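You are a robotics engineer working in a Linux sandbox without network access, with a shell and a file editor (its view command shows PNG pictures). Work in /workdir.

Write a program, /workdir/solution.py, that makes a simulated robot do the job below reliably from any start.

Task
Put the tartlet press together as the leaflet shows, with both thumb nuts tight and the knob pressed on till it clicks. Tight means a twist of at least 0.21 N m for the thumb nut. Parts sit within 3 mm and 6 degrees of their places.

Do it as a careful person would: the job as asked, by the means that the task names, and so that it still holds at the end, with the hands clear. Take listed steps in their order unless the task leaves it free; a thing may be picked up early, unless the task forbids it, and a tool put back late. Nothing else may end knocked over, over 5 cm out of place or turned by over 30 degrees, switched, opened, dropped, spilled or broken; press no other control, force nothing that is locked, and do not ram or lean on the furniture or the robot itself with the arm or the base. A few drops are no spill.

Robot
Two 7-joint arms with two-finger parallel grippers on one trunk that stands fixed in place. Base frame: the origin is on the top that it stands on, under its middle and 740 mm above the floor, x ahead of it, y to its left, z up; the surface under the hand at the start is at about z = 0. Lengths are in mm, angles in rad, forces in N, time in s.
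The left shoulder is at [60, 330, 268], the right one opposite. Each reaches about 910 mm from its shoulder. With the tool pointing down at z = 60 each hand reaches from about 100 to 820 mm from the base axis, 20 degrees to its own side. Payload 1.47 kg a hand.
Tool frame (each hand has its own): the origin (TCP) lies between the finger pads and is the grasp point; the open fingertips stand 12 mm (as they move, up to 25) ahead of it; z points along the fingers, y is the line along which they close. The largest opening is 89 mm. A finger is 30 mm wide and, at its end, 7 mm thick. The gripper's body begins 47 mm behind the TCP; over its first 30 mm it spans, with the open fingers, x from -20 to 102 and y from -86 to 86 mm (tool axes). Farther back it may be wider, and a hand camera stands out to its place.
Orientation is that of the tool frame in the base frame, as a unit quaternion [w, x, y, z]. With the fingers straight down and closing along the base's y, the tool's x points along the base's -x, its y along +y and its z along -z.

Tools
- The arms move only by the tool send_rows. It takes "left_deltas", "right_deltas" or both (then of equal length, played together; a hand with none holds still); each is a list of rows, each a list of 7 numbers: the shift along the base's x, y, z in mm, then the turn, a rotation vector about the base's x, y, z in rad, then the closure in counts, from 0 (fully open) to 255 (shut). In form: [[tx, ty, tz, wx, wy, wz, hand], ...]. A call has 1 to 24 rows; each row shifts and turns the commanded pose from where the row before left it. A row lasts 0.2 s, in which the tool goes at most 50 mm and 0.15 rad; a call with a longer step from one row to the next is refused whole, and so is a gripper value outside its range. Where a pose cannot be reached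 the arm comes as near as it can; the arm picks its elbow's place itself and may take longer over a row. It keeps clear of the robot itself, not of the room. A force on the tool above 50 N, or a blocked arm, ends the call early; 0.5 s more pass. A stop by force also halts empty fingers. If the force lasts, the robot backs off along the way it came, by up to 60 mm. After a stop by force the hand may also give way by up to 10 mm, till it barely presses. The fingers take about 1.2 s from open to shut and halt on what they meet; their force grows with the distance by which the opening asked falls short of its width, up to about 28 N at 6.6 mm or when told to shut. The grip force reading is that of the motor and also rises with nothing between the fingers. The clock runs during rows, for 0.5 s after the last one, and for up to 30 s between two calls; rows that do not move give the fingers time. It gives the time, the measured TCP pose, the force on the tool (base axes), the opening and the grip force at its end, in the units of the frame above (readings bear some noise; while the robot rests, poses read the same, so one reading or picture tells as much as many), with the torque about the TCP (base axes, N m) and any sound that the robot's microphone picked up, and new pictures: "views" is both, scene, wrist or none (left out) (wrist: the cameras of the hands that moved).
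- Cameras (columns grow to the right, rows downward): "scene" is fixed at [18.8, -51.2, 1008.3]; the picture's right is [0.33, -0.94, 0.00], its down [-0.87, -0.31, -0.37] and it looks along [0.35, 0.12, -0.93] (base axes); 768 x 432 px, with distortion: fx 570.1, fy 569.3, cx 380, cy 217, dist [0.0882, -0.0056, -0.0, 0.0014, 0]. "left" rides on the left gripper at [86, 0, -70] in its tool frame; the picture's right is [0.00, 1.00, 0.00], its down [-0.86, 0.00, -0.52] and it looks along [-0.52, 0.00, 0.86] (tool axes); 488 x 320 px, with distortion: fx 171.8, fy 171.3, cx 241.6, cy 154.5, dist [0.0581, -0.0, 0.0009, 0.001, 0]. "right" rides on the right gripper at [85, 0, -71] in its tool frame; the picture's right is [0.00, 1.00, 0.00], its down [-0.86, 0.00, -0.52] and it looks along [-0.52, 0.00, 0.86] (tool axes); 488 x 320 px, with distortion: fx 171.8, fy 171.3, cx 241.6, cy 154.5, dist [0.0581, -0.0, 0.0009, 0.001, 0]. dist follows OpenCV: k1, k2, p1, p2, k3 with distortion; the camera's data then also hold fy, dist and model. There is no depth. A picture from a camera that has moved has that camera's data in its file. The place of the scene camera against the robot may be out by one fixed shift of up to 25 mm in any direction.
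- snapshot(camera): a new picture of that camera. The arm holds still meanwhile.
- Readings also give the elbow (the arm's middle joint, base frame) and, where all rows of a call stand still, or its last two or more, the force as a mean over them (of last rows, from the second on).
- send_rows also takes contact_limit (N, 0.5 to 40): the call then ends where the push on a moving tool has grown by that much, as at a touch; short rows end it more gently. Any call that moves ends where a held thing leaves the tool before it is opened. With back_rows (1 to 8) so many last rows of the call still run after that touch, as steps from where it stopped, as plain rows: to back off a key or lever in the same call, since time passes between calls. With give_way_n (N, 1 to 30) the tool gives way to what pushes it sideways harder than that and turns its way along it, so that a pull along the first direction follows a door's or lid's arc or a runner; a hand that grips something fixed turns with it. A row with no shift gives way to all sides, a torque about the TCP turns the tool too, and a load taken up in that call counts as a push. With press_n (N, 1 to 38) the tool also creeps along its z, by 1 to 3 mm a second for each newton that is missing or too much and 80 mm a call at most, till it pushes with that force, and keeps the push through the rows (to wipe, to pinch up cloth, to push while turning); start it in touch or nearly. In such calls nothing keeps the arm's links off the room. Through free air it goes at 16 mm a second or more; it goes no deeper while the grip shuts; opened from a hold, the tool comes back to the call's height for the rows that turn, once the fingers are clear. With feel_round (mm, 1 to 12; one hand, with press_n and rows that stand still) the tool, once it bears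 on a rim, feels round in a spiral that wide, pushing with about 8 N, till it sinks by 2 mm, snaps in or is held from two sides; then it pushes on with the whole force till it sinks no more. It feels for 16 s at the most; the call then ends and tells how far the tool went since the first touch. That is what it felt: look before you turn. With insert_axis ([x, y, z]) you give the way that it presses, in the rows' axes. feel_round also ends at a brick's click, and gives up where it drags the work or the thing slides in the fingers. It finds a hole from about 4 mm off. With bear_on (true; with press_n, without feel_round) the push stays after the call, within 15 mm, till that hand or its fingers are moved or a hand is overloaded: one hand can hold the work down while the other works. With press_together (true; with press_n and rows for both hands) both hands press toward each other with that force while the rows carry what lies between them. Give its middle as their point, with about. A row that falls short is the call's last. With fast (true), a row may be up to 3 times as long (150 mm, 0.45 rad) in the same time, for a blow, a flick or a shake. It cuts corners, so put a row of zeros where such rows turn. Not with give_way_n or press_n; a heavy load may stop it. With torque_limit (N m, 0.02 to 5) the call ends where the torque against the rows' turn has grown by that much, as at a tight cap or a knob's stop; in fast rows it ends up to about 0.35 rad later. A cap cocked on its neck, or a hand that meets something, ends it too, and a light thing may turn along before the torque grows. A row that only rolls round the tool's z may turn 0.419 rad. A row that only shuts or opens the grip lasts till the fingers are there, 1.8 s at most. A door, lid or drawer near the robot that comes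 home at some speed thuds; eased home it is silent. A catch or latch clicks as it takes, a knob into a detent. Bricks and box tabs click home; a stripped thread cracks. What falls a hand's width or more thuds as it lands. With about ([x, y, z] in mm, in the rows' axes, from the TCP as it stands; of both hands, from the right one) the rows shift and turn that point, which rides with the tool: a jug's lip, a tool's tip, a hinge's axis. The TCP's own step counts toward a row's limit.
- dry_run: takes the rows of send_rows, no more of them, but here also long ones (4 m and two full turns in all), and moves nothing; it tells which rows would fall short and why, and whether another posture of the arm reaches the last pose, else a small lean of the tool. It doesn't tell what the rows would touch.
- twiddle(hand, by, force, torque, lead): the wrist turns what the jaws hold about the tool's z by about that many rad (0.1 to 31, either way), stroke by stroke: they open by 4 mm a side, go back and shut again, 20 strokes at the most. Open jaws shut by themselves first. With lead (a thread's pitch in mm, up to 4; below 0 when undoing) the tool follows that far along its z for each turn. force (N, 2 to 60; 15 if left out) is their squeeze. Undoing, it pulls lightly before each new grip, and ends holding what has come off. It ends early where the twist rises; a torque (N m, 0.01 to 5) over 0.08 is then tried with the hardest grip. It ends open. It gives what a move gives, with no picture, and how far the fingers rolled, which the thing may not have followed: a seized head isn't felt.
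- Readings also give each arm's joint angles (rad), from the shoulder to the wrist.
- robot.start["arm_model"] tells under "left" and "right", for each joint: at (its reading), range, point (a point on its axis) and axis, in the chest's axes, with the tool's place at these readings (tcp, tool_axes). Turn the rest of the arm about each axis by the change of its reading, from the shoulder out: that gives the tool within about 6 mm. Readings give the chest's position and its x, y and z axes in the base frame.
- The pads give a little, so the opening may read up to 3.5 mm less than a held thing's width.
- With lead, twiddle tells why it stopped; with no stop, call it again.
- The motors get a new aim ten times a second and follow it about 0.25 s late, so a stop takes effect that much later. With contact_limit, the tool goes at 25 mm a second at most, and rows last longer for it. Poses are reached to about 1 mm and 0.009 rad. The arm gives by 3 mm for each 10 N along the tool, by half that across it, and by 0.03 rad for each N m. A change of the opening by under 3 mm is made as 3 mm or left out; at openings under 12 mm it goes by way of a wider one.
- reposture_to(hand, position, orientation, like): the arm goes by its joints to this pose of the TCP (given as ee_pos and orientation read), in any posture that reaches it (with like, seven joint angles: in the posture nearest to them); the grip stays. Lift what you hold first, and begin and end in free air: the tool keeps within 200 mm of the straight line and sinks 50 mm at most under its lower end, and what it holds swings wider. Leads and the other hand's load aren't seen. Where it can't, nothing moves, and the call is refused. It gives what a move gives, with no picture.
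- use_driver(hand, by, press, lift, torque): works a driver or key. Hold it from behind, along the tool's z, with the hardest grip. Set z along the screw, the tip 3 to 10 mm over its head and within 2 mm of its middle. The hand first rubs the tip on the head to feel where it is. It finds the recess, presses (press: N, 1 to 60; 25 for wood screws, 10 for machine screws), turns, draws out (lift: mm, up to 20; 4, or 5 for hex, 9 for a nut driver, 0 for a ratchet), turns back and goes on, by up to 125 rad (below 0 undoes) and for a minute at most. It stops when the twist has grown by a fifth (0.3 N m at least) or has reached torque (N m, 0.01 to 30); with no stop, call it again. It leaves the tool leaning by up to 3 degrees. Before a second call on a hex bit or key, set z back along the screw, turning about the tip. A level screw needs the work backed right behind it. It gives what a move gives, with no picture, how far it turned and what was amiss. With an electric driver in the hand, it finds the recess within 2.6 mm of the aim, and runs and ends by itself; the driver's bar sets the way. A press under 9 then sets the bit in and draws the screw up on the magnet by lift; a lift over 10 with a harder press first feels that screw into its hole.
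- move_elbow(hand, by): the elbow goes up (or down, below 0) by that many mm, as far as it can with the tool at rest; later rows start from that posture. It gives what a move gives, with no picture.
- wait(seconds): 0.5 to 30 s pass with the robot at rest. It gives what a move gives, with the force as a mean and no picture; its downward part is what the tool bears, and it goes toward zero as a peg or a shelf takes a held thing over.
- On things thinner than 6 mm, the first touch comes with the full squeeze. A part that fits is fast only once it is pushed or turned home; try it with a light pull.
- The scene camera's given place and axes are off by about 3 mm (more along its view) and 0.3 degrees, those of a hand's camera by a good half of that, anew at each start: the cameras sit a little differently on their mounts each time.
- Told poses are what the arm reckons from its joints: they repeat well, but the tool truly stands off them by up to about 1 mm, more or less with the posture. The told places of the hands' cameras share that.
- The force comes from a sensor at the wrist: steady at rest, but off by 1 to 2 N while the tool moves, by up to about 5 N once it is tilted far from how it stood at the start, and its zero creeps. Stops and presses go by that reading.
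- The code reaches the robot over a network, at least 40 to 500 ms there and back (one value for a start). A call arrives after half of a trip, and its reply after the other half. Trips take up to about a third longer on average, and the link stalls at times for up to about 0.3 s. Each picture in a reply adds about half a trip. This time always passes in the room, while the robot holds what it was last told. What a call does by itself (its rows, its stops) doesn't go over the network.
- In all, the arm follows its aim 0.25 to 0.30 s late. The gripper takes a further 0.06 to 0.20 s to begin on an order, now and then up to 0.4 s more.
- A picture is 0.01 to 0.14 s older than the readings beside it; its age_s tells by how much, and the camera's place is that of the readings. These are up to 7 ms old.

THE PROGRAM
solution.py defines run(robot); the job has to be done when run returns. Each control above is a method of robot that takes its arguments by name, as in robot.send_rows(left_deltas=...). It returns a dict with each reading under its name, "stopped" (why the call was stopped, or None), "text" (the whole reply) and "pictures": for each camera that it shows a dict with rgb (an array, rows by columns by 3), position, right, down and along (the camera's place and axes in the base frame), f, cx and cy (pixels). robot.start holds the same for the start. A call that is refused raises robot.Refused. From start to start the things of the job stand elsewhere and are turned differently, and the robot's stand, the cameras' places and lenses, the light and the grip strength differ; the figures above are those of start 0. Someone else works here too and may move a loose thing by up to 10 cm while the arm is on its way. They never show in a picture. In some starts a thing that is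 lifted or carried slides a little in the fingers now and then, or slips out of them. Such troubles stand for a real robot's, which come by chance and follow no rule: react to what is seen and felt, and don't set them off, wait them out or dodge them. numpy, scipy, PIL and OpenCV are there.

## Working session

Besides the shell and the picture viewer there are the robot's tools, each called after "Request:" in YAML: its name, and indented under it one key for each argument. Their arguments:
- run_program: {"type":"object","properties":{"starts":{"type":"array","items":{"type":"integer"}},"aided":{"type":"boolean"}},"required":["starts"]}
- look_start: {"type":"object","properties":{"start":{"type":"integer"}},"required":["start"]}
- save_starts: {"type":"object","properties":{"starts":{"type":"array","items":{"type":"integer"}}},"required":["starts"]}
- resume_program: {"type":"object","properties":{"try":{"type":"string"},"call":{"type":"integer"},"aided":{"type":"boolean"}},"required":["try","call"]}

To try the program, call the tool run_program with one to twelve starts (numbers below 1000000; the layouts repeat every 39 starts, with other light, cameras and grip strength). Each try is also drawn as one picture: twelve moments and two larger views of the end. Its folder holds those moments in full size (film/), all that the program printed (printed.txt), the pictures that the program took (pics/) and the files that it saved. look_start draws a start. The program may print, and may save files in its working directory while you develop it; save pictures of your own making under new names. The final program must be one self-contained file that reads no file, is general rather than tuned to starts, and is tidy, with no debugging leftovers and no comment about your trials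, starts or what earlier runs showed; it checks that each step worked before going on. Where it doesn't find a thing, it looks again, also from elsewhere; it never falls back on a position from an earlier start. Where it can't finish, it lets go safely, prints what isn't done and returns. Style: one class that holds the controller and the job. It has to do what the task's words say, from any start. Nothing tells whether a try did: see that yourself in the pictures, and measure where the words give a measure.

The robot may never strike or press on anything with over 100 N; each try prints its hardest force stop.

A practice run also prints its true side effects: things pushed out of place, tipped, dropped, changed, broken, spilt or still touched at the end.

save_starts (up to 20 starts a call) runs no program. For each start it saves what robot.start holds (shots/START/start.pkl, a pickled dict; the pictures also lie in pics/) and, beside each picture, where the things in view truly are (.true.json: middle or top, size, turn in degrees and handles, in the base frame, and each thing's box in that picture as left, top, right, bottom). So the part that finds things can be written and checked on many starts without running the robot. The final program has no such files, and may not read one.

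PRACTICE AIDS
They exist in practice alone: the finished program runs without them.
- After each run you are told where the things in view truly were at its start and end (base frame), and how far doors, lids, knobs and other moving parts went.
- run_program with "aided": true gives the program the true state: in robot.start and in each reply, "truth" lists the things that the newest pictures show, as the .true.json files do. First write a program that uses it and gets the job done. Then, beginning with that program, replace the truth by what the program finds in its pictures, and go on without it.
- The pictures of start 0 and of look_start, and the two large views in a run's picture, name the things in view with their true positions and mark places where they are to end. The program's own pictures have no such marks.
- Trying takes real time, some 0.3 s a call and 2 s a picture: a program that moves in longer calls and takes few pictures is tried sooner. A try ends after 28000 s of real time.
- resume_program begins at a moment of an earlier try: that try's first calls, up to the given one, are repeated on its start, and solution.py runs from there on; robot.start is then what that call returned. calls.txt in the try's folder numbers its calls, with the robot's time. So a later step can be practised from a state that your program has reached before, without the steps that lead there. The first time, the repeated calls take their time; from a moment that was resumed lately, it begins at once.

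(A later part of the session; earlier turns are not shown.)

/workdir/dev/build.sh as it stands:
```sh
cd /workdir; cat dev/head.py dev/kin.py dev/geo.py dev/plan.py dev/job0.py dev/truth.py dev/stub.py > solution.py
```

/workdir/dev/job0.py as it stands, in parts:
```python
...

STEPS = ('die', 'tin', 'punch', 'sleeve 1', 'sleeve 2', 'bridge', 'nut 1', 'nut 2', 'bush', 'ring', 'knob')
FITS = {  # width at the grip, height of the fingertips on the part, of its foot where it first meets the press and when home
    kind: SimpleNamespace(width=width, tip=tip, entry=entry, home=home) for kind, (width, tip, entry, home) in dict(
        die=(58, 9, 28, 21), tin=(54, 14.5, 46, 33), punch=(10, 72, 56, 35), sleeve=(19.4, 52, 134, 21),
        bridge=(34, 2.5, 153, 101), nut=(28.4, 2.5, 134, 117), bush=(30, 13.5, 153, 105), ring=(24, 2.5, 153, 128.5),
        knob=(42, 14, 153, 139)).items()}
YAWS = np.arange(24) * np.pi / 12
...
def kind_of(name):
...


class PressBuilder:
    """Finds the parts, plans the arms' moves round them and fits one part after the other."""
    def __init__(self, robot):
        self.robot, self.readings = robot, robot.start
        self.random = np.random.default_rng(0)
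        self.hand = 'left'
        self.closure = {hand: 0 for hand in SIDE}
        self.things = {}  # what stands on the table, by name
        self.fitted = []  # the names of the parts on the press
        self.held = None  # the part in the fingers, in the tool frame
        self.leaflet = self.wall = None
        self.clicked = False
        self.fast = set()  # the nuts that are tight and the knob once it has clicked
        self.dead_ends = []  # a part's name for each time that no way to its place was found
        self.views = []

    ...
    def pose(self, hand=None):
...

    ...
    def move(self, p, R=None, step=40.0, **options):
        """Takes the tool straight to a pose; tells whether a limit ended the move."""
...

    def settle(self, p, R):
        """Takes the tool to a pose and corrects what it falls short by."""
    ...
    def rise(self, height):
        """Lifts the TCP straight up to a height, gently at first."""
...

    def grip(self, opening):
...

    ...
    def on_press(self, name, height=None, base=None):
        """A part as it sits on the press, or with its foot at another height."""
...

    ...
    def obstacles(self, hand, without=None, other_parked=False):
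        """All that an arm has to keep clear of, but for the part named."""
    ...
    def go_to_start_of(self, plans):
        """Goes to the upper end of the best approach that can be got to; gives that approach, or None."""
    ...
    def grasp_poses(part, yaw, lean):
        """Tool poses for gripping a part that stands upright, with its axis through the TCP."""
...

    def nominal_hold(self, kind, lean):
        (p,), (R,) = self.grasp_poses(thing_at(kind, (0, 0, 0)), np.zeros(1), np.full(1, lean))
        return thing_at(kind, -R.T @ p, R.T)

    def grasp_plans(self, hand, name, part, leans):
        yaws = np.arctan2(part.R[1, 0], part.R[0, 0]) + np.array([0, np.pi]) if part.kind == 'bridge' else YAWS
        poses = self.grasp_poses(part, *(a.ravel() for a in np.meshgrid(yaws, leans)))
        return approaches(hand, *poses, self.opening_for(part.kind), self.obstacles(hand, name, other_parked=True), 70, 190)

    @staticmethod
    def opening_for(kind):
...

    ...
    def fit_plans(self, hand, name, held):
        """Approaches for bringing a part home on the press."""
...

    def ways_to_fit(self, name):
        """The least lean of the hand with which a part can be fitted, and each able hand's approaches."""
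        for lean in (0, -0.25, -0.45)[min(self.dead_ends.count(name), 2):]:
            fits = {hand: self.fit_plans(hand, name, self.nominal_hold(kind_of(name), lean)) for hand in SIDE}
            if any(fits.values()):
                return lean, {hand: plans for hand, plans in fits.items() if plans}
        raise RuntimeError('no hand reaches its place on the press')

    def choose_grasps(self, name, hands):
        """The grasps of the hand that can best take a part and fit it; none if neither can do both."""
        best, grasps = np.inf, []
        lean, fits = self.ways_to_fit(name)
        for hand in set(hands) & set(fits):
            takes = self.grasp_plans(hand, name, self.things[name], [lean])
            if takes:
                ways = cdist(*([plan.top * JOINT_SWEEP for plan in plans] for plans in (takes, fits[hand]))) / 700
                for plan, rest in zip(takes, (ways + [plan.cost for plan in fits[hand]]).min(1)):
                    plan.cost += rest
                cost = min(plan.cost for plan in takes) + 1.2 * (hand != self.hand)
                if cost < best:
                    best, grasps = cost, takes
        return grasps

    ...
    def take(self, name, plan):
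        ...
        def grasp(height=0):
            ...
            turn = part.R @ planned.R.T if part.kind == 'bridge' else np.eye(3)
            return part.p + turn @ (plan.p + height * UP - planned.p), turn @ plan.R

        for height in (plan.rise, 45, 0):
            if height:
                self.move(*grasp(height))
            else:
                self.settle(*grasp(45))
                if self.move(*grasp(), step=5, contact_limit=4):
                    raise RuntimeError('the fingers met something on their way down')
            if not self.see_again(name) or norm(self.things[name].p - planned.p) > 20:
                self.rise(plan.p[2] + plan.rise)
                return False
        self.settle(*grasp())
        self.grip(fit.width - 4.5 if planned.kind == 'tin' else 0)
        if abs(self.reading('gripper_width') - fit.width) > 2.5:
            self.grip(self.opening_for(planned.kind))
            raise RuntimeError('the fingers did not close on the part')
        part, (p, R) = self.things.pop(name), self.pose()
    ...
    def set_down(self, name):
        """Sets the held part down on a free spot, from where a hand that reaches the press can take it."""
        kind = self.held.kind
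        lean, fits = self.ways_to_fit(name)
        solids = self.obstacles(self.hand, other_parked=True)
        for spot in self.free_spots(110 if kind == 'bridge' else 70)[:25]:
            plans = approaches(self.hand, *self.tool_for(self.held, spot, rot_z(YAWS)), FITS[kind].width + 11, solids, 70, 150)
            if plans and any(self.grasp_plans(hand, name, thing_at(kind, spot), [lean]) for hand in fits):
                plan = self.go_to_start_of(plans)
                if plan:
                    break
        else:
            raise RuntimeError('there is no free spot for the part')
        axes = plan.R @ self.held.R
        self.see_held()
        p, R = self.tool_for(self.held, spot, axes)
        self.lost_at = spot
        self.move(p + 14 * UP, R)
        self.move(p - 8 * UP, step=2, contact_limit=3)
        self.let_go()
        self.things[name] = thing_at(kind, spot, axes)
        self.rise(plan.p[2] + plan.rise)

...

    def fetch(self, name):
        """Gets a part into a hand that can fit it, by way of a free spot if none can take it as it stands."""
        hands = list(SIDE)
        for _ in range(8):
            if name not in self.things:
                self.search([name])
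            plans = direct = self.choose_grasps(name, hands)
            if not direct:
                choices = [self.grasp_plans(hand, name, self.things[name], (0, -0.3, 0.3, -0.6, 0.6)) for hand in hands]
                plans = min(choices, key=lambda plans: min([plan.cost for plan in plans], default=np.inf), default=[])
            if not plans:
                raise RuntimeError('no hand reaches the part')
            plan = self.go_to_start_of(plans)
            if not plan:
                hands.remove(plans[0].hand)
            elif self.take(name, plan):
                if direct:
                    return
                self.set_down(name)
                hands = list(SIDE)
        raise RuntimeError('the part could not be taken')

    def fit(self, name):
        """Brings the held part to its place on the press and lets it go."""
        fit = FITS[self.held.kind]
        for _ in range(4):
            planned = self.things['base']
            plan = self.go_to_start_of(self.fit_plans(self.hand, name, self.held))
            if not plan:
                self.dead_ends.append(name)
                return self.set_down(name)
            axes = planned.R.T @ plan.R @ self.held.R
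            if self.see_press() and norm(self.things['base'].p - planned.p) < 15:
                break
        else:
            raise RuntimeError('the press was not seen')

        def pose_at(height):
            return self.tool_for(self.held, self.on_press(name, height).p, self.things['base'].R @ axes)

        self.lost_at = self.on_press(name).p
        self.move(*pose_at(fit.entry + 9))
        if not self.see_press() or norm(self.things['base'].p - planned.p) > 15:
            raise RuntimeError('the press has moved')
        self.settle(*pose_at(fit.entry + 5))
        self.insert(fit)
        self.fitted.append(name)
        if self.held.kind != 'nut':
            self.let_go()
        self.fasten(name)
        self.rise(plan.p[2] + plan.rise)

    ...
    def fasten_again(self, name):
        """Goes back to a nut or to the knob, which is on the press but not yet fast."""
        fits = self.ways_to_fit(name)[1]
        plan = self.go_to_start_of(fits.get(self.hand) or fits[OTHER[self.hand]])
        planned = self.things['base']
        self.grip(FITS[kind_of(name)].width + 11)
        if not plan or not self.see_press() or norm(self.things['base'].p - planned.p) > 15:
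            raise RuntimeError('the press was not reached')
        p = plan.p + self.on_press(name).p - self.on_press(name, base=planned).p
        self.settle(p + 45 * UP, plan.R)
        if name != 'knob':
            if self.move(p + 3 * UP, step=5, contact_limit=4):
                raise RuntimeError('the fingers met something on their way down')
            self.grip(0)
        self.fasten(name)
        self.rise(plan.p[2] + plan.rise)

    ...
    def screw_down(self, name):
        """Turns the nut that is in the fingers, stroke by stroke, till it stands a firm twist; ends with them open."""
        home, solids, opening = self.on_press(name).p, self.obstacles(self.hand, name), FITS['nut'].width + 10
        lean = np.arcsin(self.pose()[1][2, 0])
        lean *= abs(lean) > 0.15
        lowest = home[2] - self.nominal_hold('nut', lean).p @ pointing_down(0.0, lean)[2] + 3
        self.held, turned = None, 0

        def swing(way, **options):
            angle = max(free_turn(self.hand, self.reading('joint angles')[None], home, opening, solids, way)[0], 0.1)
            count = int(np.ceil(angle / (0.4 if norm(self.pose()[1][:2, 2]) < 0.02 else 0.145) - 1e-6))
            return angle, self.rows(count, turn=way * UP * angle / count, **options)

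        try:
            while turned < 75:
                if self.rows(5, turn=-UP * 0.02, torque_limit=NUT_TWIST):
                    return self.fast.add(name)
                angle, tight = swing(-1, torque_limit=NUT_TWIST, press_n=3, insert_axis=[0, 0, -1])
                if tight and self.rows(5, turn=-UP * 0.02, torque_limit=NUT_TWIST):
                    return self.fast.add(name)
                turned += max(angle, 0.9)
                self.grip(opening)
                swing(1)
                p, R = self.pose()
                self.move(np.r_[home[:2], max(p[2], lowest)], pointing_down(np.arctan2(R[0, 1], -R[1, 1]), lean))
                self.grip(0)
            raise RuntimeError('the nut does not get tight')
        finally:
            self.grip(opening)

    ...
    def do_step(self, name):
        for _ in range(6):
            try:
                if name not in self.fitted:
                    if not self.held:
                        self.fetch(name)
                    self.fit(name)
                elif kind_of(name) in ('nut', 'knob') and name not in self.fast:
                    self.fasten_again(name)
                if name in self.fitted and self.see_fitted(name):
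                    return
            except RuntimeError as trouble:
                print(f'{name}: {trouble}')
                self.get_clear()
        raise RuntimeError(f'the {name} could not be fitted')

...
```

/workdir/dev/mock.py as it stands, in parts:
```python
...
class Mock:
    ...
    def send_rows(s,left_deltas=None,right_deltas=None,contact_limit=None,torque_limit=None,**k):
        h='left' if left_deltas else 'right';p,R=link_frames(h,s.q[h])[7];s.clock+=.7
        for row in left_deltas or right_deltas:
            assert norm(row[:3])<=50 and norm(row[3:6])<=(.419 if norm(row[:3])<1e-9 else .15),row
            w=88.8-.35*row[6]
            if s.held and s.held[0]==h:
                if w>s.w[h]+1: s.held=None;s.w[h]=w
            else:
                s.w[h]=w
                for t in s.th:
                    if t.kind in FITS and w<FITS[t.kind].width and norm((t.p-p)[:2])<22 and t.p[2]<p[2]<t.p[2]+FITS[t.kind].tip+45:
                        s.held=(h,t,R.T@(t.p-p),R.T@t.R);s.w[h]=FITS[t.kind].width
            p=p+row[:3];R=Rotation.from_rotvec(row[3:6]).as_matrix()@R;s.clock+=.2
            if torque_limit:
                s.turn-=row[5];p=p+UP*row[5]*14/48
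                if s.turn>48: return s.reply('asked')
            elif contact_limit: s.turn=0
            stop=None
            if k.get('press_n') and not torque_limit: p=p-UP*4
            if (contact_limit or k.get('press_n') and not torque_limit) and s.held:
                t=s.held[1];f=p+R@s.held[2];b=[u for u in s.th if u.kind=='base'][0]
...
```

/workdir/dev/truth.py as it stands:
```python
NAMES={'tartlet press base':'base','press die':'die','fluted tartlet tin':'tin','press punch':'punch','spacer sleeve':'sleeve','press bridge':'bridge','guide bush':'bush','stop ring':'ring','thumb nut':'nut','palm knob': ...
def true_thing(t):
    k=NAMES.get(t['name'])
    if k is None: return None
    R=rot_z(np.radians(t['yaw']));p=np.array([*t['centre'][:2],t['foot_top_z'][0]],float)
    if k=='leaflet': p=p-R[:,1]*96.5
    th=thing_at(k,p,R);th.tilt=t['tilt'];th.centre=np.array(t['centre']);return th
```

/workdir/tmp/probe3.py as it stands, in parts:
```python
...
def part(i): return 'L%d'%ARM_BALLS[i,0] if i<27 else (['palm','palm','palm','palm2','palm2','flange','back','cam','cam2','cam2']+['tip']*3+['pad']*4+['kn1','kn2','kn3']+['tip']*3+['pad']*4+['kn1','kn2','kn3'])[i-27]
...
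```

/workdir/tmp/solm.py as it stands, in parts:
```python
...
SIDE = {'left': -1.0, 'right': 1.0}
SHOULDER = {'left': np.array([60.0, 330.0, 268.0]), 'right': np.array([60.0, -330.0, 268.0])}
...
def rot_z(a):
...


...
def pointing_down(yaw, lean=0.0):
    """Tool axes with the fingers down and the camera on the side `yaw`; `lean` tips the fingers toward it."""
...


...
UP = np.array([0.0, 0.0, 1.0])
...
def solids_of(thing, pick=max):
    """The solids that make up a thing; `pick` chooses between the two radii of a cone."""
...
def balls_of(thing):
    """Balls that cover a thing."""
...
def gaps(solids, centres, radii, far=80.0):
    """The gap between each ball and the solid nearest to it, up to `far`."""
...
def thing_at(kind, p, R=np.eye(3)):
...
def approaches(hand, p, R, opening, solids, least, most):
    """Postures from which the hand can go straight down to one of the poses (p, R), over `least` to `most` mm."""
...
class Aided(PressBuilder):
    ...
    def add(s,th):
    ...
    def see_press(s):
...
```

```bash
cd /workdir/tmp; sleep 420; cat m1.txt m2.txt | cut -c1-150 | awk '/====/{printf "\n%s", $0; next} /clock/{printf " |%s", $0; next} {printf "\n%s", $0}' | head -150
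```

```text
==== layout 0 |   clock 590 calls 319 cpu 16
==== layout 2
   plan right [120. 215.  32.] yaw -0.79 lean -0.6 rise 190 cost 0.0
   plan right [408.  43.  32.] yaw -0.52 lean -0.6 rise 150 cost -0.4 |   clock 540 calls 293 cpu 13
==== layout 4
   plan left [230. 434.  89.] yaw 0.0 lean 0.0 rise 190 cost 5.6
   plan left [ 52. -74.  31.] yaw -1.05 lean -0.3 rise 190 cost -0.1
   plan left [360.  90.  31.] yaw -0.52 lean -0.3 rise 150 cost -1.1 |   clock 652 calls 347 cpu 19
==== layout 6 |   clock 570 calls 311 cpu 14
==== layout 8
   plan right [155. 263.  38.] yaw -1.05 lean -0.6 rise 70 cost 2.7
   plan right [181. -42.  38.] yaw 1.31 lean -0.6 rise 150 cost -0.6 |   clock 602 calls 321 cpu 13
==== layout 10
   plan left [186. 300.  30.] yaw 0.52 lean 0.0 rise 190 cost 7.0 |   clock 570 calls 311 cpu 15
==== layout 12
   plan right [85. 63. 39.] yaw 0.79 lean -0.6 rise 190 cost -0.5
   plan right [364. -46.  39.] yaw -0.26 lean -0.6 rise 150 cost -0.7 |   clock 577 calls 320 cpu 18
==== layout 14
   plan left [105. -60.  27.] yaw -1.57 lean 0.0 rise 190 cost 5.4 |   clock 548 calls 304 cpu 17
==== layout 16 |   clock 577 calls 314 cpu 20
==== layout 18
   plan left [260. 481.  89.] yaw 1.83 lean 0.0 rise 190 cost 6.0
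   plan left [366. 379.  30.] yaw -1.05 lean -0.25 rise 190 cost 7.5
   plan left [142. 222. 147.] yaw 0.26 lean -0.25 rise 35 cost 6.4 |   clock 832 calls 427 cpu 17
==== layout 20
   plan left [187. 332.  36.] yaw 0.79 lean 0.0 rise 190 cost 8.7 |   clock 565 calls 309 cpu 14
==== layout 22 |   clock 548 calls 304 cpu 17
==== layout 24
   plan left [279.   6.  27.] yaw -0.52 lean 0.0 rise 190 cost 5.3 |   clock 628 calls 366 cpu 16
==== layout 26
   plan left [-61. -68.  31.] yaw -1.83 lean -0.6 rise 70 cost 2.6
   plan left [269. -50.  31.] yaw -1.83 lean -0.6 rise 150 cost -0.5
   plan right [110.   4.  39.] yaw 0.26 lean -0.6 rise 190 cost 0.0
   plan right [268. -41.  39.] yaw 2.09 lean -0.6 rise 150 cost -0.6 |   clock 650 calls 350 cpu 20
==== layout 28
   plan left [159. 443.  89.] yaw -1.31 lean 0.0 rise 190 cost 5.4 |   clock 571 calls 311 cpu 15
==== layout 30
   plan left [101. 527.  89.] yaw -2.88 lean 0.0 rise 190 cost 5.4
   plan right [ 69. 193.  27.] yaw -0.52 lean 0.0 rise 70 cost 8.4 |   clock 622 calls 329 cpu 14
==== layout 32
   plan left [111. 463.  89.] yaw 2.09 lean 0.0 rise 190 cost 5.6 |   clock 581 calls 314 cpu 20
==== layout 34
   plan right [105.  44.  31.] yaw 0.52 lean -0.6 rise 190 cost -0.3
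   plan right [364.  41.  31.] yaw -0.79 lean -0.6 rise 150 cost -0.5 |   clock 616 calls 334 cpu 23
==== layout 36
   plan left [ 160. -247.   32.] yaw 0.79 lean -0.6 rise 190 cost 0.0
   plan left [318.   1.  32.] yaw 0.26 lean -0.6 rise 150 cost -0.5
   plan right [ 181. -400.   27.] yaw -1.31 lean 0.0 rise 190 cost 7.9
   plan right [-68. -95.  38.] yaw -0.79 lean 0.0 rise 190 cost 5.6 |   clock 660 calls 368 cpu 15
==== layout 38 |   clock 542 calls 295 cpu 11
==== layout 1 |   clock 567 calls 309 cpu 20
==== layout 3
   plan left [ 98. 212.  32.] yaw -1.31 lean -0.6 rise 190 cost 0.4
   plan left [138.  -0.  32.] yaw -0.0 lean -0.6 rise 150 cost -0.4 |   clock 533 calls 298 cpu 18
==== layout 5
   plan left [201. 373.  89.] yaw 1.05 lean 0.0 rise 190 cost 5.1 |   clock 578 calls 314 cpu 13
==== layout 7 |   clock 541 calls 290 cpu 14
==== layout 9
   plan right [-90.  79.  39.] yaw 1.57 lean -0.6 rise 190 cost 0.1
   plan right [319.   4.  39.] yaw 0.79 lean -0.6 rise 150 cost -0.7
   plan left [ 68. 205.  39.] yaw -1.57 lean -0.6 rise 190 cost 0.1
   plan left [312.  -3.  39.] yaw -2.36 lean -0.6 rise 150 cost -0.7 |   clock 649 calls 349 cpu 19
==== layout 11 |   clock 522 calls 281 cpu 13
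==== layout 13
bridge: no hand reaches the part
bridge: no hand reaches the part
bridge: no hand reaches the part
bridge: no hand reaches the part
bridge: no hand reaches the part
bridge: no hand reaches the part
FAILED the bridge could not be fitted |   clock 193 calls 102 cpu 5
==== layout 15
   plan right [78. 69. 39.] yaw 1.05 lean -0.6 rise 190 cost -0.4
   plan right [318.   3.  39.] yaw 0.79 lean -0.6 rise 150 cost -0.6 |   clock 564 calls 307 cpu 21
==== layout 17
   plan left [192. 348.  89.] yaw 2.36 lean 0.0 rise 190 cost 6.6
   plan left [167. 271.  90.] yaw -0.52 lean -0.6 rise 190 cost 0.1
   plan left [ 445. -134.   78.] yaw 2.88 lean -0.6 rise 150 cost -0.9 |   clock 612 calls 334 cpu 20
==== layout 19 |   clock 577 calls 314 cpu 14
==== layout 21
   plan left [279. 165.  30.] yaw -1.31 lean -0.25 rise 190 cost 8.0
   plan left [176. 287. 147.] yaw 0.52 lean -0.25 rise 35 cost 7.1 |   clock 753 calls 406 cpu 13
==== layout 23
   plan left [187. 304.  36.] yaw 0.52 lean 0.0 rise 190 cost 7.4
   plan left [168. 482.  89.] yaw 1.83 lean 0.0 rise 190 cost 5.3 |   clock 579 calls 317 cpu 13
==== layout 25 |   clock 570 calls 315 cpu 17
==== layout 27
   plan left [106. -15.  31.] yaw 0.0 lean -0.3 rise 190 cost 1.2
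   plan left [405.  90.  31.] yaw 1.31 lean -0.3 rise 150 cost -1.0 |   clock 625 calls 342 cpu 27
==== layout 29
sleeve 2: no hand reaches its place on the press
sleeve 2: no hand reaches its place on the press
sleeve 2: no hand reaches its place on the press
sleeve 2: no hand reaches its place on the press
sleeve 2: no hand reaches its place on the press
sleeve 2: no hand reaches its place on the press
FAILED the sleeve 2 could not be fitted |   clock 187 calls 93 cpu 5
==== layout 31
   plan left [-37.  89.  27.] yaw 2.09 lean 0.0 rise 190 cost 6.2
   plan left [-142.  -81.   27.] yaw 1.83 lean 0.0 rise 110 cost 7.4 |   clock 591 calls 315 cpu 20
==== layout 33
   plan left [176. 261.  30.] yaw -1.31 lean 0.0 rise 190 cost 5.4 |   clock 542 calls 295 cpu 20
==== layout 35 |   clock 536 calls 293 cpu 14
==== layout 37 |   clock 570 calls 310 cpu 17
```

```bash
cd /workdir/tmp; cat > d1.py <<'E'
import sys,pickle;sys.path[:0]=['/workdir/tmp']
from solm import *
T=pickle.load(open('allt.pkl','rb'))
for n in range(39):
    th=[t for t in map(true_thing,T[n]) if t];b=[t for t in th if t.kind=='base'][0]
    d=[min(norm((b.p+b.R@(x,0,0)-s)[:2]) for s in SHOULDER.values()) for x in(-62,0,62)]
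    if min(d)<200: print(n,b.p.round(),np.round(d))
for n in(13,29):
    print(n,[(t.kind,t.p[:2].round().tolist(),round(np.degrees(np.arctan2(t.R[1,0],t.R[0,0])))) for t in map(true_thing,T[n]) if t])
E
python d1.py; cat probe3.py | head -40
```

```text
18 [144. 160.   0.] [136. 190. 247.]
21 [237. 281.   0.] [245. 184. 123.]
24 [295. 369.   0.] [299. 238. 179.]
29 [221. 322.   0.] [103. 161. 222.]
13 [('base', [409.0, -213.0], 46), ('die', [283.0, 95.0], 179), ('tin', [429.0, 106.0], -140), ('punch', [422.0, 233.0], 29), ('sleeve', [111.0, 175.0], -72), ('sleeve', [135.0, 98.0], -72), ('bridge', [148.0, -244.0], 98), ('bush', [306.0, -420.0], -66), ('ring', [245.0, -497.0], 61), ('nut', [239.0, -252.0], 147), ('nut', [287.0, -22.0], -94), ('knob', [180.0, -383.0], 122), ('leaflet', [505.0, 146.0], -94)]
29 [('base', [221.0, 322.0], 12), ('die', [379.0, 324.0], 154), ('tin', [383.0, 491.0], -158), ('punch', [344.0, 202.0], -87), ('sleeve', [210.0, 604.0], -79), ('sleeve', [224.0, 525.0], -79), ('bridge', [340.0, -85.0], 171), ('bush', [251.0, 123.0], 141), ('ring', [324.0, 108.0], 154), ('nut', [386.0, 93.0], -179), ('nut', [153.0, 167.0], -157), ('knob', [99.0, 42.0], -61), ('rack', [217.0, 565.0], -79), ('leaflet', [552.0, 304.0], -88)]
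import sys,pickle,collections;sys.path.insert(0,'/workdir/tmp')
from solm import *
D=[e for e in pickle.load(open('/workdir/tmp/probe.pkl','rb')) if 'meet' in e['why'] and e['kind']!='trunk']
def part(i): return 'L%d'%ARM_BALLS[i,0] if i<27 else (['palm','palm','palm','palm2','palm2','flange','back','cam','cam2','cam2']+['tip']*3+['pad']*4+['kn1','kn2','kn3']+['tip']*3+['pad']*4+['kn1','kn2','kn3'])[i-27]
rows=collections.defaultdict(list)
for e in D:
    h=e['h'];c,r,l=arm_balls(h,e['qs'],hand_balls(e['w']));S=SHOULDER[h if e['kind']=='own' else OTHER[h]]
    g=gaps([pillar(S[0],S[1],50,0,S[2]),solid(S,(0,0,0),pad=50)],c,r,200);g[l<4]=999;i=g.argmin()
    if g[i]<45: rows[(part(i),int(c[i,2]//60)*60,'w%d'%(e['w']>60) if part(i) in('kn3','tip') else '')].append(g[i])
for k in sorted(rows):
    v=np.array(rows[k])
    if len(v)>2: print(k,len(v),np.percentile(v,[0,20,50,80,100]).round())
```

View /workdir/shots/13/pics/000_scene.png

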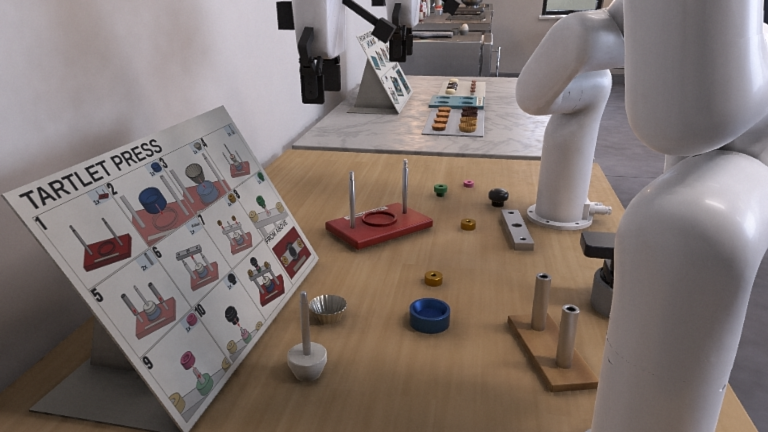

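```bash
cd /workdir; python - <<'E'
def sub(f,a,b,n=1):
    s=open(f).read();assert s.count(a)>=1,(f,a);open(f,'w').write(s.replace(a,b,n))
j='dev/job0.py'
sub(j,'''        poses = self.grasp_poses(part, *(a.ravel() for a in np.meshgrid(yaws, leans)))
        return approaches(hand, *poses, self.opening_for(part.kind), self.obstacles(hand, name, other_parked=True), 70, 190)
''','''        p, R = self.grasp_poses(part, *(a.ravel() for a in np.meshgrid(yaws, leans)))
        solids = self.obstacles(hand, name, other_parked=True)
        for aside in (0, 20, -20, 36, -36) if part.kind == 'bridge' else (0,):
            plans = approaches(hand, p + aside * part.R[:, 0], R, self.opening_for(part.kind), solids, 70, 190)
            if plans:
                break
        return plans
''')
E
sh dev/build.sh; cp solution.py tmp/solm.py; cd tmp; MOD=solm python ../dev/mock.py 13; cat > d2.py <<'E'
import sys,pickle;sys.path[:0]=['/workdir/tmp']
import solm
from solm import *
T=pickle.load(open('allt.pkl','rb'))
class Rb: start={}
for n in(29,21,18):
  for tip in(52,64):
    FITS['sleeve'].tip=tip
    b=PressBuilder(Rb);th=[t for t in map(true_thing,T[n]) if t];b.things={'base':[t for t in th if t.kind=='base'][0]}
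    k='1' if n==21 else '2'
    if n==18: k=min('12',key=lambda k:norm((b.on_press('nut '+k).p-SHOULDER['left'])[:2]))
    for name in('sleeve '+k,'bridge','nut '+k)[:3 if tip==52 else 1]:
        b.fitted=list(STEPS[:STEPS.index(name)])
        for lean in(0,-.15,-.25,-.35,-.45,-.6,.25,.45,.6):
            r=[]
            for h in SIDE:
                P=b.fit_plans(h,name,b.nominal_hold(kind_of(name),lean));r.append((len(P),round(min([p.cost for p in P],default=99),1)))
            if r[0][0]+r[1][0]: print(n,tip,name,lean,r)
E
python d2.py
```

```text
==== layout 13
   plan right [ 180. -383.   38.] yaw -1.31 lean 0.0 rise 70 cost 5.9
   clock 583 calls 316 cpu 15
29 52 bridge 0 [(10, np.float64(1.8)), (10, np.float64(1.2))]
29 52 bridge -0.15 [(22, np.float64(1.8)), (7, np.float64(1.3))]
29 52 bridge -0.25 [(24, np.float64(1.0)), (0, 99)]
29 52 bridge -0.35 [(26, np.float64(0.5)), (0, 99)]
29 52 bridge -0.45 [(31, np.float64(0.1)), (0, 99)]
29 52 bridge -0.6 [(27, np.float64(-0.3)), (0, 99)]
29 52 bridge 0.25 [(8, np.float64(6.5)), (0, 99)]
29 52 bridge 0.45 [(16, np.float64(0.6)), (0, 99)]
29 52 bridge 0.6 [(14, np.float64(0.0)), (0, 99)]
29 64 sleeve 2 -0.45 [(13, np.float64(4.6)), (0, 99)]
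21 52 sleeve 1 -0.15 [(24, np.float64(4.2)), (0, 99)]
21 52 sleeve 1 -0.25 [(43, np.float64(4.0)), (31, np.float64(4.0))]
21 52 sleeve 1 -0.35 [(21, np.float64(3.9)), (20, np.float64(2.2))]
21 52 sleeve 1 -0.45 [(5, np.float64(4.3)), (0, 99)]
21 52 sleeve 1 -0.6 [(12, np.float64(1.5)), (22, np.float64(4.3))]
21 52 sleeve 1 0.45 [(5, np.float64(4.3)), (0, 99)]
21 52 sleeve 1 0.6 [(12, np.float64(1.8)), (28, np.float64(4.6))]
21 52 bridge 0 [(18, np.float64(1.8)), (9, np.float64(0.4))]
21 52 bridge -0.15 [(28, np.float64(1.1)), (9, np.float64(0.4))]
21 52 bridge -0.25 [(30, np.float64(0.6)), (11, np.float64(0.4))]
21 52 bridge -0.35 [(29, np.float64(0.2)), (12, np.float64(0.5))]
21 52 bridge -0.45 [(25, np.float64(-0.1)), (15, np.float64(0.5))]
21 52 bridge -0.6 [(27, np.float64(-0.4)), (11, np.float64(0.5))]
21 52 bridge 0.25 [(25, np.float64(0.9)), (12, np.float64(2.1))]
21 52 bridge 0.45 [(15, np.float64(0.3)), (11, np.float64(0.4))]
21 52 bridge 0.6 [(20, np.float64(-0.0)), (12, np.float64(0.5))]
21 52 nut 1 -0.25 [(23, np.float64(7.1)), (0, 99)]
21 52 nut 1 -0.35 [(22, np.float64(6.8)), (31, np.float64(5.8))]
21 52 nut 1 -0.45 [(48, np.float64(5.6)), (25, np.float64(5.4))]
21 52 nut 1 -0.6 [(91, np.float64(4.8)), (32, np.float64(5.8))]
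21 64 sleeve 1 -0.15 [(22, np.float64(4.1)), (0, 99)]
21 64 sleeve 1 -0.25 [(43, np.float64(3.7)), (32, np.float64(3.7))]
21 64 sleeve 1 -0.35 [(61, np.float64(2.8)), (39, np.float64(1.4))]
21 64 sleeve 1 -0.45 [(38, np.float64(2.8)), (19, np.float64(2.7))]
21 64 sleeve 1 -0.6 [(12, np.float64(1.3)), (19, np.float64(4.2))]
21 64 sleeve 1 0.45 [(5, np.float64(4.0)), (0, 99)]
21 64 sleeve 1 0.6 [(10, np.float64(1.6)), (24, np.float64(4.6))]
18 52 sleeve 2 0 [(33, np.float64(3.8)), (4, np.float64(6.1))]
18 52 sleeve 2 -0.15 [(43, np.float64(3.7)), (51, np.float64(2.5))]
18 52 sleeve 2 -0.25 [(33, np.float64(3.5)), (37, np.float64(1.6))]
18 52 sleeve 2 -0.35 [(39, np.float64(3.2)), (38, np.float64(2.1))]
18 52 sleeve 2 -0.45 [(28, np.float64(2.4)), (19, np.float64(1.1))]
18 52 sleeve 2 -0.6 [(41, np.float64(0.8)), (21, np.float64(0.4))]
18 52 sleeve 2 0.25 [(18, np.float64(3.6)), (0, 99)]
18 52 sleeve 2 0.45 [(24, np.float64(2.7)), (21, np.float64(1.3))]
18 52 sleeve 2 0.6 [(39, np.float64(1.0)), (21, np.float64(0.9))]
18 52 bridge 0 [(26, np.float64(1.8)), (20, np.float64(0.6))]
18 52 bridge -0.15 [(35, np.float64(1.0)), (20, np.float64(0.6))]
18 52 bridge -0.25 [(28, np.float64(0.5)), (18, np.float64(0.3))]
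18 52 bridge -0.35 [(25, np.float64(0.2)), (17, np.float64(0.1))]
18 52 bridge -0.45 [(25, np.float64(-0.0)), (21, np.float64(0.0))]
18 52 bridge -0.6 [(24, np.float64(-0.4)), (17, np.float64(0.7))]
18 52 bridge 0.25 [(24, np.float64(0.6)), (18, np.float64(-0.1))]
18 52 bridge 0.45 [(17, np.float64(0.2)), (19, np.float64(-0.3))]
18 52 bridge 0.6 [(20, np.float64(-0.1)), (13, np.float64(0.8))]
18 52 nut 2 -0.15 [(17, np.float64(6.3)), (0, 99)]
18 52 nut 2 -0.25 [(23, np.float64(6.3)), (22, np.float64(5.2))]
18 52 nut 2 -0.35 [(30, np.float64(5.6)), (31, np.float64(5.2))]
18 52 nut 2 -0.45 [(59, np.float64(4.9)), (56, np.float64(4.6))]
18 52 nut 2 -0.6 [(107, np.float64(4.1)), (72, np.float64(4.5))]
18 52 nut 2 0.6 [(36, np.float64(5.0)), (29, np.float64(7.9))]
18 64 sleeve 2 0 [(29, np.float64(3.9)), (4, np.float64(6.1))]
18 64 sleeve 2 -0.15 [(45, np.float64(3.2)), (51, np.float64(2.2))]
18 64 sleeve 2 -0.25 [(46, np.float64(3.0)), (55, np.float64(1.3))]
18 64 sleeve 2 -0.35 [(79, np.float64(2.6)), (76, np.float64(1.3))]
18 64 sleeve 2 -0.45 [(72, np.float64(1.9)), (67, np.float64(0.8))]
18 64 sleeve 2 -0.6 [(40, np.float64(0.6)), (21, np.float64(0.3))]
18 64 sleeve 2 0.25 [(17, np.float64(3.3)), (0, 99)]
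18 64 sleeve 2 0.45 [(51, np.float64(2.5)), (59, np.float64(1.1))]
18 64 sleeve 2 0.6 [(33, np.float64(0.8)), (21, np.float64(0.8))]
```

```bash
cd /workdir; grep -h "BASE MOVED" runs/00[78]*/printed.txt runs/00[78]*/notes.txt 2>/dev/null | head; python - <<'E'
import pickle,glob
for f in sorted(glob.glob('runs/00[78]*/log.pkl')):
    L=pickle.load(open(f,'rb'));B=[t for e in L for t in e['truth'] if t['name']=='tartlet press base']
    print(f[5:16],B[0]['centre'],B[0]['yaw'],B[-1]['centre'],B[-1]['yaw'])
print(B[0])
E
cd tmp; cat > d2.py <<'E'
import sys,pickle;sys.path[:0]=['/workdir/tmp']
import solm
from solm import *
T=pickle.load(open('allt.pkl','rb'))
class Rb: start={}
for n in(29,21,18):
  for sh in(30,40,46):
    b=PressBuilder(Rb);th=[t for t in map(true_thing,T[n]) if t];b.things={'base':[t for t in th if t.kind=='base'][0]}
    k=min('12',key=lambda k:norm((b.on_press('nut '+k).p-SHOULDER['left'])[:2]));d=(b.on_press('nut '+k).p-SHOULDER['left'])*(1,1,0);b.things['base'].p+=sh*d/norm(d)
    for name in('sleeve '+k,'nut '+k):
        b.fitted=list(STEPS[:STEPS.index(name)]);r=[]
        for h in SIDE:
            P=b.fit_plans(h,name,b.nominal_hold(kind_of(name),0));r.append((len(P),float(round(min([p.cost for p in P],default=99),1))))
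        print(n,sh,round(norm(d)+sh),name,r)
E
python d2.py
```

```text
007_start0/ [328.0, 105.0, 67.0] 175.0 [328.0, 105.0, 67.0] 175.0
007_start22 [355.0, 201.0, 67.0] -133.0 [354.0, 202.0, 67.0] -133.0
007_start4/ [160.0, 122.0, 67.0] 61.0 [160.0, 122.0, 67.0] 60.0
008_start12 [302.0, 121.0, 67.0] -5.0 [302.0, 120.0, 67.0] -5.0
008_start14 [328.0, 213.0, 67.0] -85.0 [328.0, 213.0, 67.0] -85.0
008_start18 [144.0, 160.0, 67.0] -88.0 [143.0, 160.0, 67.0] -88.0
008_start2/ [318.0, 289.0, 67.0] -134.0 [318.0, 289.0, 67.0] -134.0
008_start21 [237.0, 281.0, 67.0] 175.0 [237.0, 281.0, 67.0] 175.0
008_start26 [353.0, 82.0, 67.0] 144.0 [353.0, 82.0, 67.0] 144.0
008_start27 [235.0, 50.0, 67.0] -39.0 [234.0, 50.0, 67.0] -39.0
008_start29 [221.0, 322.0, 67.0] 12.0 [221.0, 322.0, 67.0] 12.0
008_start31 [501.0, 215.0, 67.0] -148.0 [501.0, 215.0, 67.0] -148.0
008_start36 [319.0, -291.0, 67.0] 30.0 [319.0, -291.0, 67.0] 30.0
008_start7/ [301.0, 213.0, 67.0] -99.0 [300.0, 213.0, 67.0] -99.0
008_start9/ [319.0, 216.0, 67.0] -140.0 [319.0, 216.0, 67.0] -140.0
{'name': 'tartlet press base', 'centre': [319.0, 216.0, 67.0], 'size': [180.0, 115.0, 133.0], 'yaw': -140.0, 'tilt': 0, 'foot_top_z': [0.0, 133.0]}
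29 30 133 sleeve 2 [(32, 3.8), (0, 99.0)]
29 30 133 nut 2 [(0, 99.0), (0, 99.0)]
29 40 143 sleeve 2 [(105, 3.7), (37, 2.5)]
29 40 143 nut 2 [(13, 9.0), (0, 99.0)]
29 46 149 sleeve 2 [(112, 3.7), (79, 2.3)]
29 46 149 nut 2 [(62, 5.7), (3, 9.3)]
21 30 153 sleeve 1 [(122, 3.7), (120, 2.1)]
21 30 153 nut 1 [(62, 5.4), (72, 3.7)]
21 40 163 sleeve 1 [(157, 3.6), (120, 2.1)]
21 40 163 nut 1 [(68, 5.1), (83, 3.1)]
21 46 169 sleeve 1 [(169, 3.6), (132, 2.1)]
21 46 169 nut 1 [(75, 5.0), (93, 3.0)]
18 30 166 sleeve 2 [(143, 3.6), (132, 1.7)]
18 30 166 nut 2 [(52, 4.9), (87, 3.2)]
18 40 176 sleeve 2 [(163, 3.6), (154, 1.7)]
18 40 176 nut 2 [(61, 4.7), (95, 3.0)]
18 46 182 sleeve 2 [(186, 3.6), (145, 1.7)]
18 46 182 nut 2 [(76, 4.6), (96, 2.9)]
```

```bash
cd /workdir; python - <<'E'
def sub(f,a,b,n=1):
    s=open(f).read();assert s.count(a)>=1,(f,a);open(f,'w').write(s.replace(a,b,n))
j='dev/job0.py'
s=open(j).read()
a=s.index("    def nominal_hold");b=s.index("    def grasp_plans")
s=s[:a]+'''    def nominal_hold(self, kind):
        (p,), (R,) = self.grasp_poses(thing_at(kind, (0, 0, 0)), np.zeros(1), np.zeros(1))
        return thing_at(kind, -R.T @ p, R.T)

'''+s[b:]
a=s.index("    def ways_to_fit");b=s.index("    def choose_grasps")
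s=s[:a]+'''    def ways_to_fit(self, name):
        """The approaches of each hand that can fit a part; a hand that has found no way before is the last choice."""
        fits = {hand: self.fit_plans(hand, name, self.nominal_hold(kind_of(name))) for hand in SIDE}
        fits = {hand: plans for hand, plans in fits.items() if plans}
        if not fits:
            raise RuntimeError('no hand reaches its place on the press')
        return {hand: plans for hand, plans in fits.items() if (name, hand) not in self.dead_ends} or fits

'''+s[b:]
open(j,'w').write(s)
sub(j,"        lean, fits = self.ways_to_fit(name)\n","        fits = self.ways_to_fit(name)\n",2)
sub(j,"self.things[name], [lean])","self.things[name], [0])")
sub(j,"thing_at(kind, spot), [lean])","thing_at(kind, spot), [0])")
sub(j,"self.ways_to_fit(name)[1]","self.ways_to_fit(name)")
sub(j,"self.dead_ends.append(name)","self.dead_ends.add((name, self.hand))")
sub(j,"self.dead_ends = []  # a part's name for each time that no way to its place was found","self.dead_ends = set()  # a part's name and a hand that found no way to its place\n        self.slid = False")
sub(j,'''        lean = np.arcsin(self.pose()[1][2, 0])
        lean *= abs(lean) > 0.15
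        lowest = home[2] - self.nominal_hold('nut', lean).p @ pointing_down(0.0, lean)[2] + 3
''','''        lowest = home[2] + self.nominal_hold('nut').p[2] + 3
''')
sub(j,"-R[1, 1]), lean))","-R[1, 1])))")
sub(j,"    def fetch(self, name):",'''    def make_room(self):
        """Slides the press a little way by its far post if it stands so near a column that no hand can work on it."""
        base = self.things['base']
        away = min(((self.on_press(post).p - shoulder) * (1, 1, 0) for post in SLEEVES for shoulder in SHOULDER.values()), key=norm)
        if norm(away) > 155 or self.slid or SLEEVES[0] in self.fitted:
            return
        others = np.vstack([balls_of(thing) for thing in self.things.values() if thing is not base])
        shifts = [shift for shift in 45 * rot_z(np.array([0, 0.25, -0.25])) @ away / norm(away)
                  if gaps(solids_of(thing_at('base', base.p + shift, base.R)), others[:, :3], others[:, 3]).min() > 5]
        post = max(SLEEVES, key=lambda post: self.on_press(post).p @ away)
        poses = np.tile(self.on_press(post, 110).p, (len(YAWS), 1)), pointing_down(YAWS)
        plan = shifts and self.go_to_start_of(self.cheapest(
            approaches(hand, *poses, 40, self.obstacles(hand, other_parked=True), 70, 110) for hand in SIDE))
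        if not plan:
            return
        self.grip(40)
        self.check_press()
        self.settle(self.on_press(post, 175).p, plan.R)
        self.lower_to(self.on_press(post, 110).p, plan.R)
        self.grip(0)
        self.slid = True
        try:
            self.move(self.pose()[0] + shifts[0], step=3)
        finally:
            self.things['base'].p += self.pose()[0] - self.on_press(post, 110).p
            self.things['base'].p[2] = 0
            self.grip(40)
        self.rise(plan.p[2] + plan.rise)
        self.check_press()

    def check_press(self):
        planned = self.things['base']
        if not self.see_press() or norm(self.things['base'].p - planned.p) > 15:
            raise RuntimeError('the press is not where it was')

    def lower_to(self, p, R=None):
        if self.move(p, R, step=5, contact_limit=4):
            raise RuntimeError('the fingers met something on their way down')

    @staticmethod
    def cheapest(choices):
        return min(choices, key=lambda plans: min([plan.cost for plan in plans], default=np.inf), default=[])

    def fetch(self, name):''')
sub(j,'''                choices = [self.grasp_plans(hand, name, self.things[name], (0, -0.3, 0.3, -0.6, 0.6)) for hand in hands]
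                plans = min(choices, key=lambda plans: min([plan.cost for plan in plans], default=np.inf), default=[])
''','''                plans = self.cheapest(self.grasp_plans(hand, name, self.things[name], (0, -0.3, 0.3, -0.6, 0.6)) for hand in hands)
''')
sub(j,'''                if self.move(*grasp(), step=5, contact_limit=4):
                    raise RuntimeError('the fingers met something on their way down')
''','''                self.lower_to(*grasp())
''')
sub(j,'''            if self.move(p + 3 * UP, step=5, contact_limit=4):
                raise RuntimeError('the fingers met something on their way down')
''','''            self.lower_to(p + 3 * UP)
''')
sub(j,'''        if not self.see_press() or norm(self.things['base'].p - planned.p) > 15:
            raise RuntimeError('the press has moved')
''','''        self.check_press()
''')
sub(j,'''        if not plan or not self.see_press() or norm(self.things['base'].p - planned.p) > 15:
            raise RuntimeError('the press was not reached')
''','''        if not plan:
            raise RuntimeError('the press was not reached')
        self.check_press()
''')
sub(j,'''                    if not self.held:
                        self.fetch(name)''','''                    if not self.held:
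                        self.make_room()
                        self.fetch(name)''')
sub(j,"STEPS = ('die', 'tin', 'punch', 'sleeve 1', 'sleeve 2', 'bridge',","SLEEVES = ('sleeve 1', 'sleeve 2')\nSTEPS = ('die', 'tin', 'punch', *SLEEVES, 'bridge',")
sub('dev/mock.py',"                for t in s.th:\n                    if t.kind in FITS and","                for t in s.th:\n                    if t.kind=='base' and w<10 and 105<p[2]<115 and norm((t.p-p)[:2])<70: s.held=(h,t,R.T@(t.p-p),R.T@t.R);s.w[h]=10;print('   drags the base')\n                    if t.kind in FITS and")
E
sh dev/build.sh; cp solution.py tmp/solm.py; cd tmp; (MOD=solm python ../dev/mock.py 29 21 > m1.txt 2>&1 &); MOD=solm python ../dev/mock.py 18 0; sleep 10; cat m1.txt
```

```text
==== layout 18
   plan left [260. 481.  89.] yaw 1.83 lean 0.0 rise 190 cost 6.0
nut 2: no hand reaches its place on the press
nut 2: no hand reaches its place on the press
nut 2: no hand reaches its place on the press
nut 2: no hand reaches its place on the press
nut 2: no hand reaches its place on the press
nut 2: no hand reaches its place on the press
FAILED the nut 2 could not be fitted
   clock 407 calls 207 cpu 8
==== layout 0
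   clock 590 calls 319 cpu 12
==== layout 29
   drags the base
   plan left [224. 525.  89.] yaw 0.79 lean 0.0 rise 190 cost 5.6
   plan left [153. 167.  27.] yaw -0.26 lean 0.0 rise 190 cost 7.5
   plan left [204. 300. 144.] yaw 1.83 lean 0.0 rise 35 cost 5.7
   plan right [103.  44.  39.] yaw 0.52 lean -0.6 rise 190 cost -0.6
   plan right [319.  -1.  39.] yaw -0.26 lean -0.6 rise 150 cost -0.8
   clock 690 calls 400 cpu 14
==== layout 21
   drags the base
   clock 576 calls 318 cpu 11
```

```bash
cd /workdir/tmp; python - <<'E'
import sys,pickle;sys.path[:0]=['/workdir/tmp']
from solm import *
T=pickle.load(open('allt.pkl','rb'))
print([(t.kind,t.p[:2].round().tolist(),round(np.degrees(np.arctan2(t.R[1,0],t.R[0,0])))) for t in map(true_thing,T[18]) if t])
E
```

```text
[('base', [144.0, 160.0], -88), ('die', [292.0, 240.0], 4), ('tin', [428.0, 529.0], 149), ('punch', [362.0, 121.0], -41), ('sleeve', [298.0, 552.0], -118), ('sleeve', [260.0, 481.0], -118), ('bridge', [368.0, -18.0], -126), ('bush', [281.0, 112.0], 103), ('ring', [217.0, 27.0], 71), ('nut', [394.0, 236.0], -130), ('nut', [366.0, 379.0], -66), ('knob', [183.0, -154.0], -33), ('leaflet', [508.0, 335.0], -94), ('rack', [279.0, 517.0], -118)]
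```

```bash
cd /workdir; python - <<'E'
def sub(f,a,b,n=1):
    s=open(f).read();assert s.count(a)>=1,(f,a);open(f,'w').write(s.replace(a,b,n))
j='dev/job0.py'
sub(j,"np.array([0, 0.25, -0.25])) @ away / norm(away)\n                  if gaps(","np.array([0, 0.25, -0.25, 0.5, -0.5, 0.75, -0.75])) @ away / norm(away)\n                  if norm(away + shift) > 145\n                  and gaps(")
E
sh dev/build.sh; cp solution.py tmp/solm.py; cd tmp; MOD=solm python ../dev/mock.py 18
```

```text
==== layout 18
   drags the base
   plan left [260. 481.  89.] yaw 1.57 lean 0.0 rise 190 cost 5.1
   plan left [366. 379.  27.] yaw -0.79 lean 0.0 rise 190 cost 5.8
   plan left [217.  22.  32.] yaw -1.57 lean -0.6 rise 190 cost 0.4
   plan left [314.  -5.  32.] yaw -1.83 lean -0.6 rise 150 cost -0.5
   clock 770 calls 431 cpu 15
```

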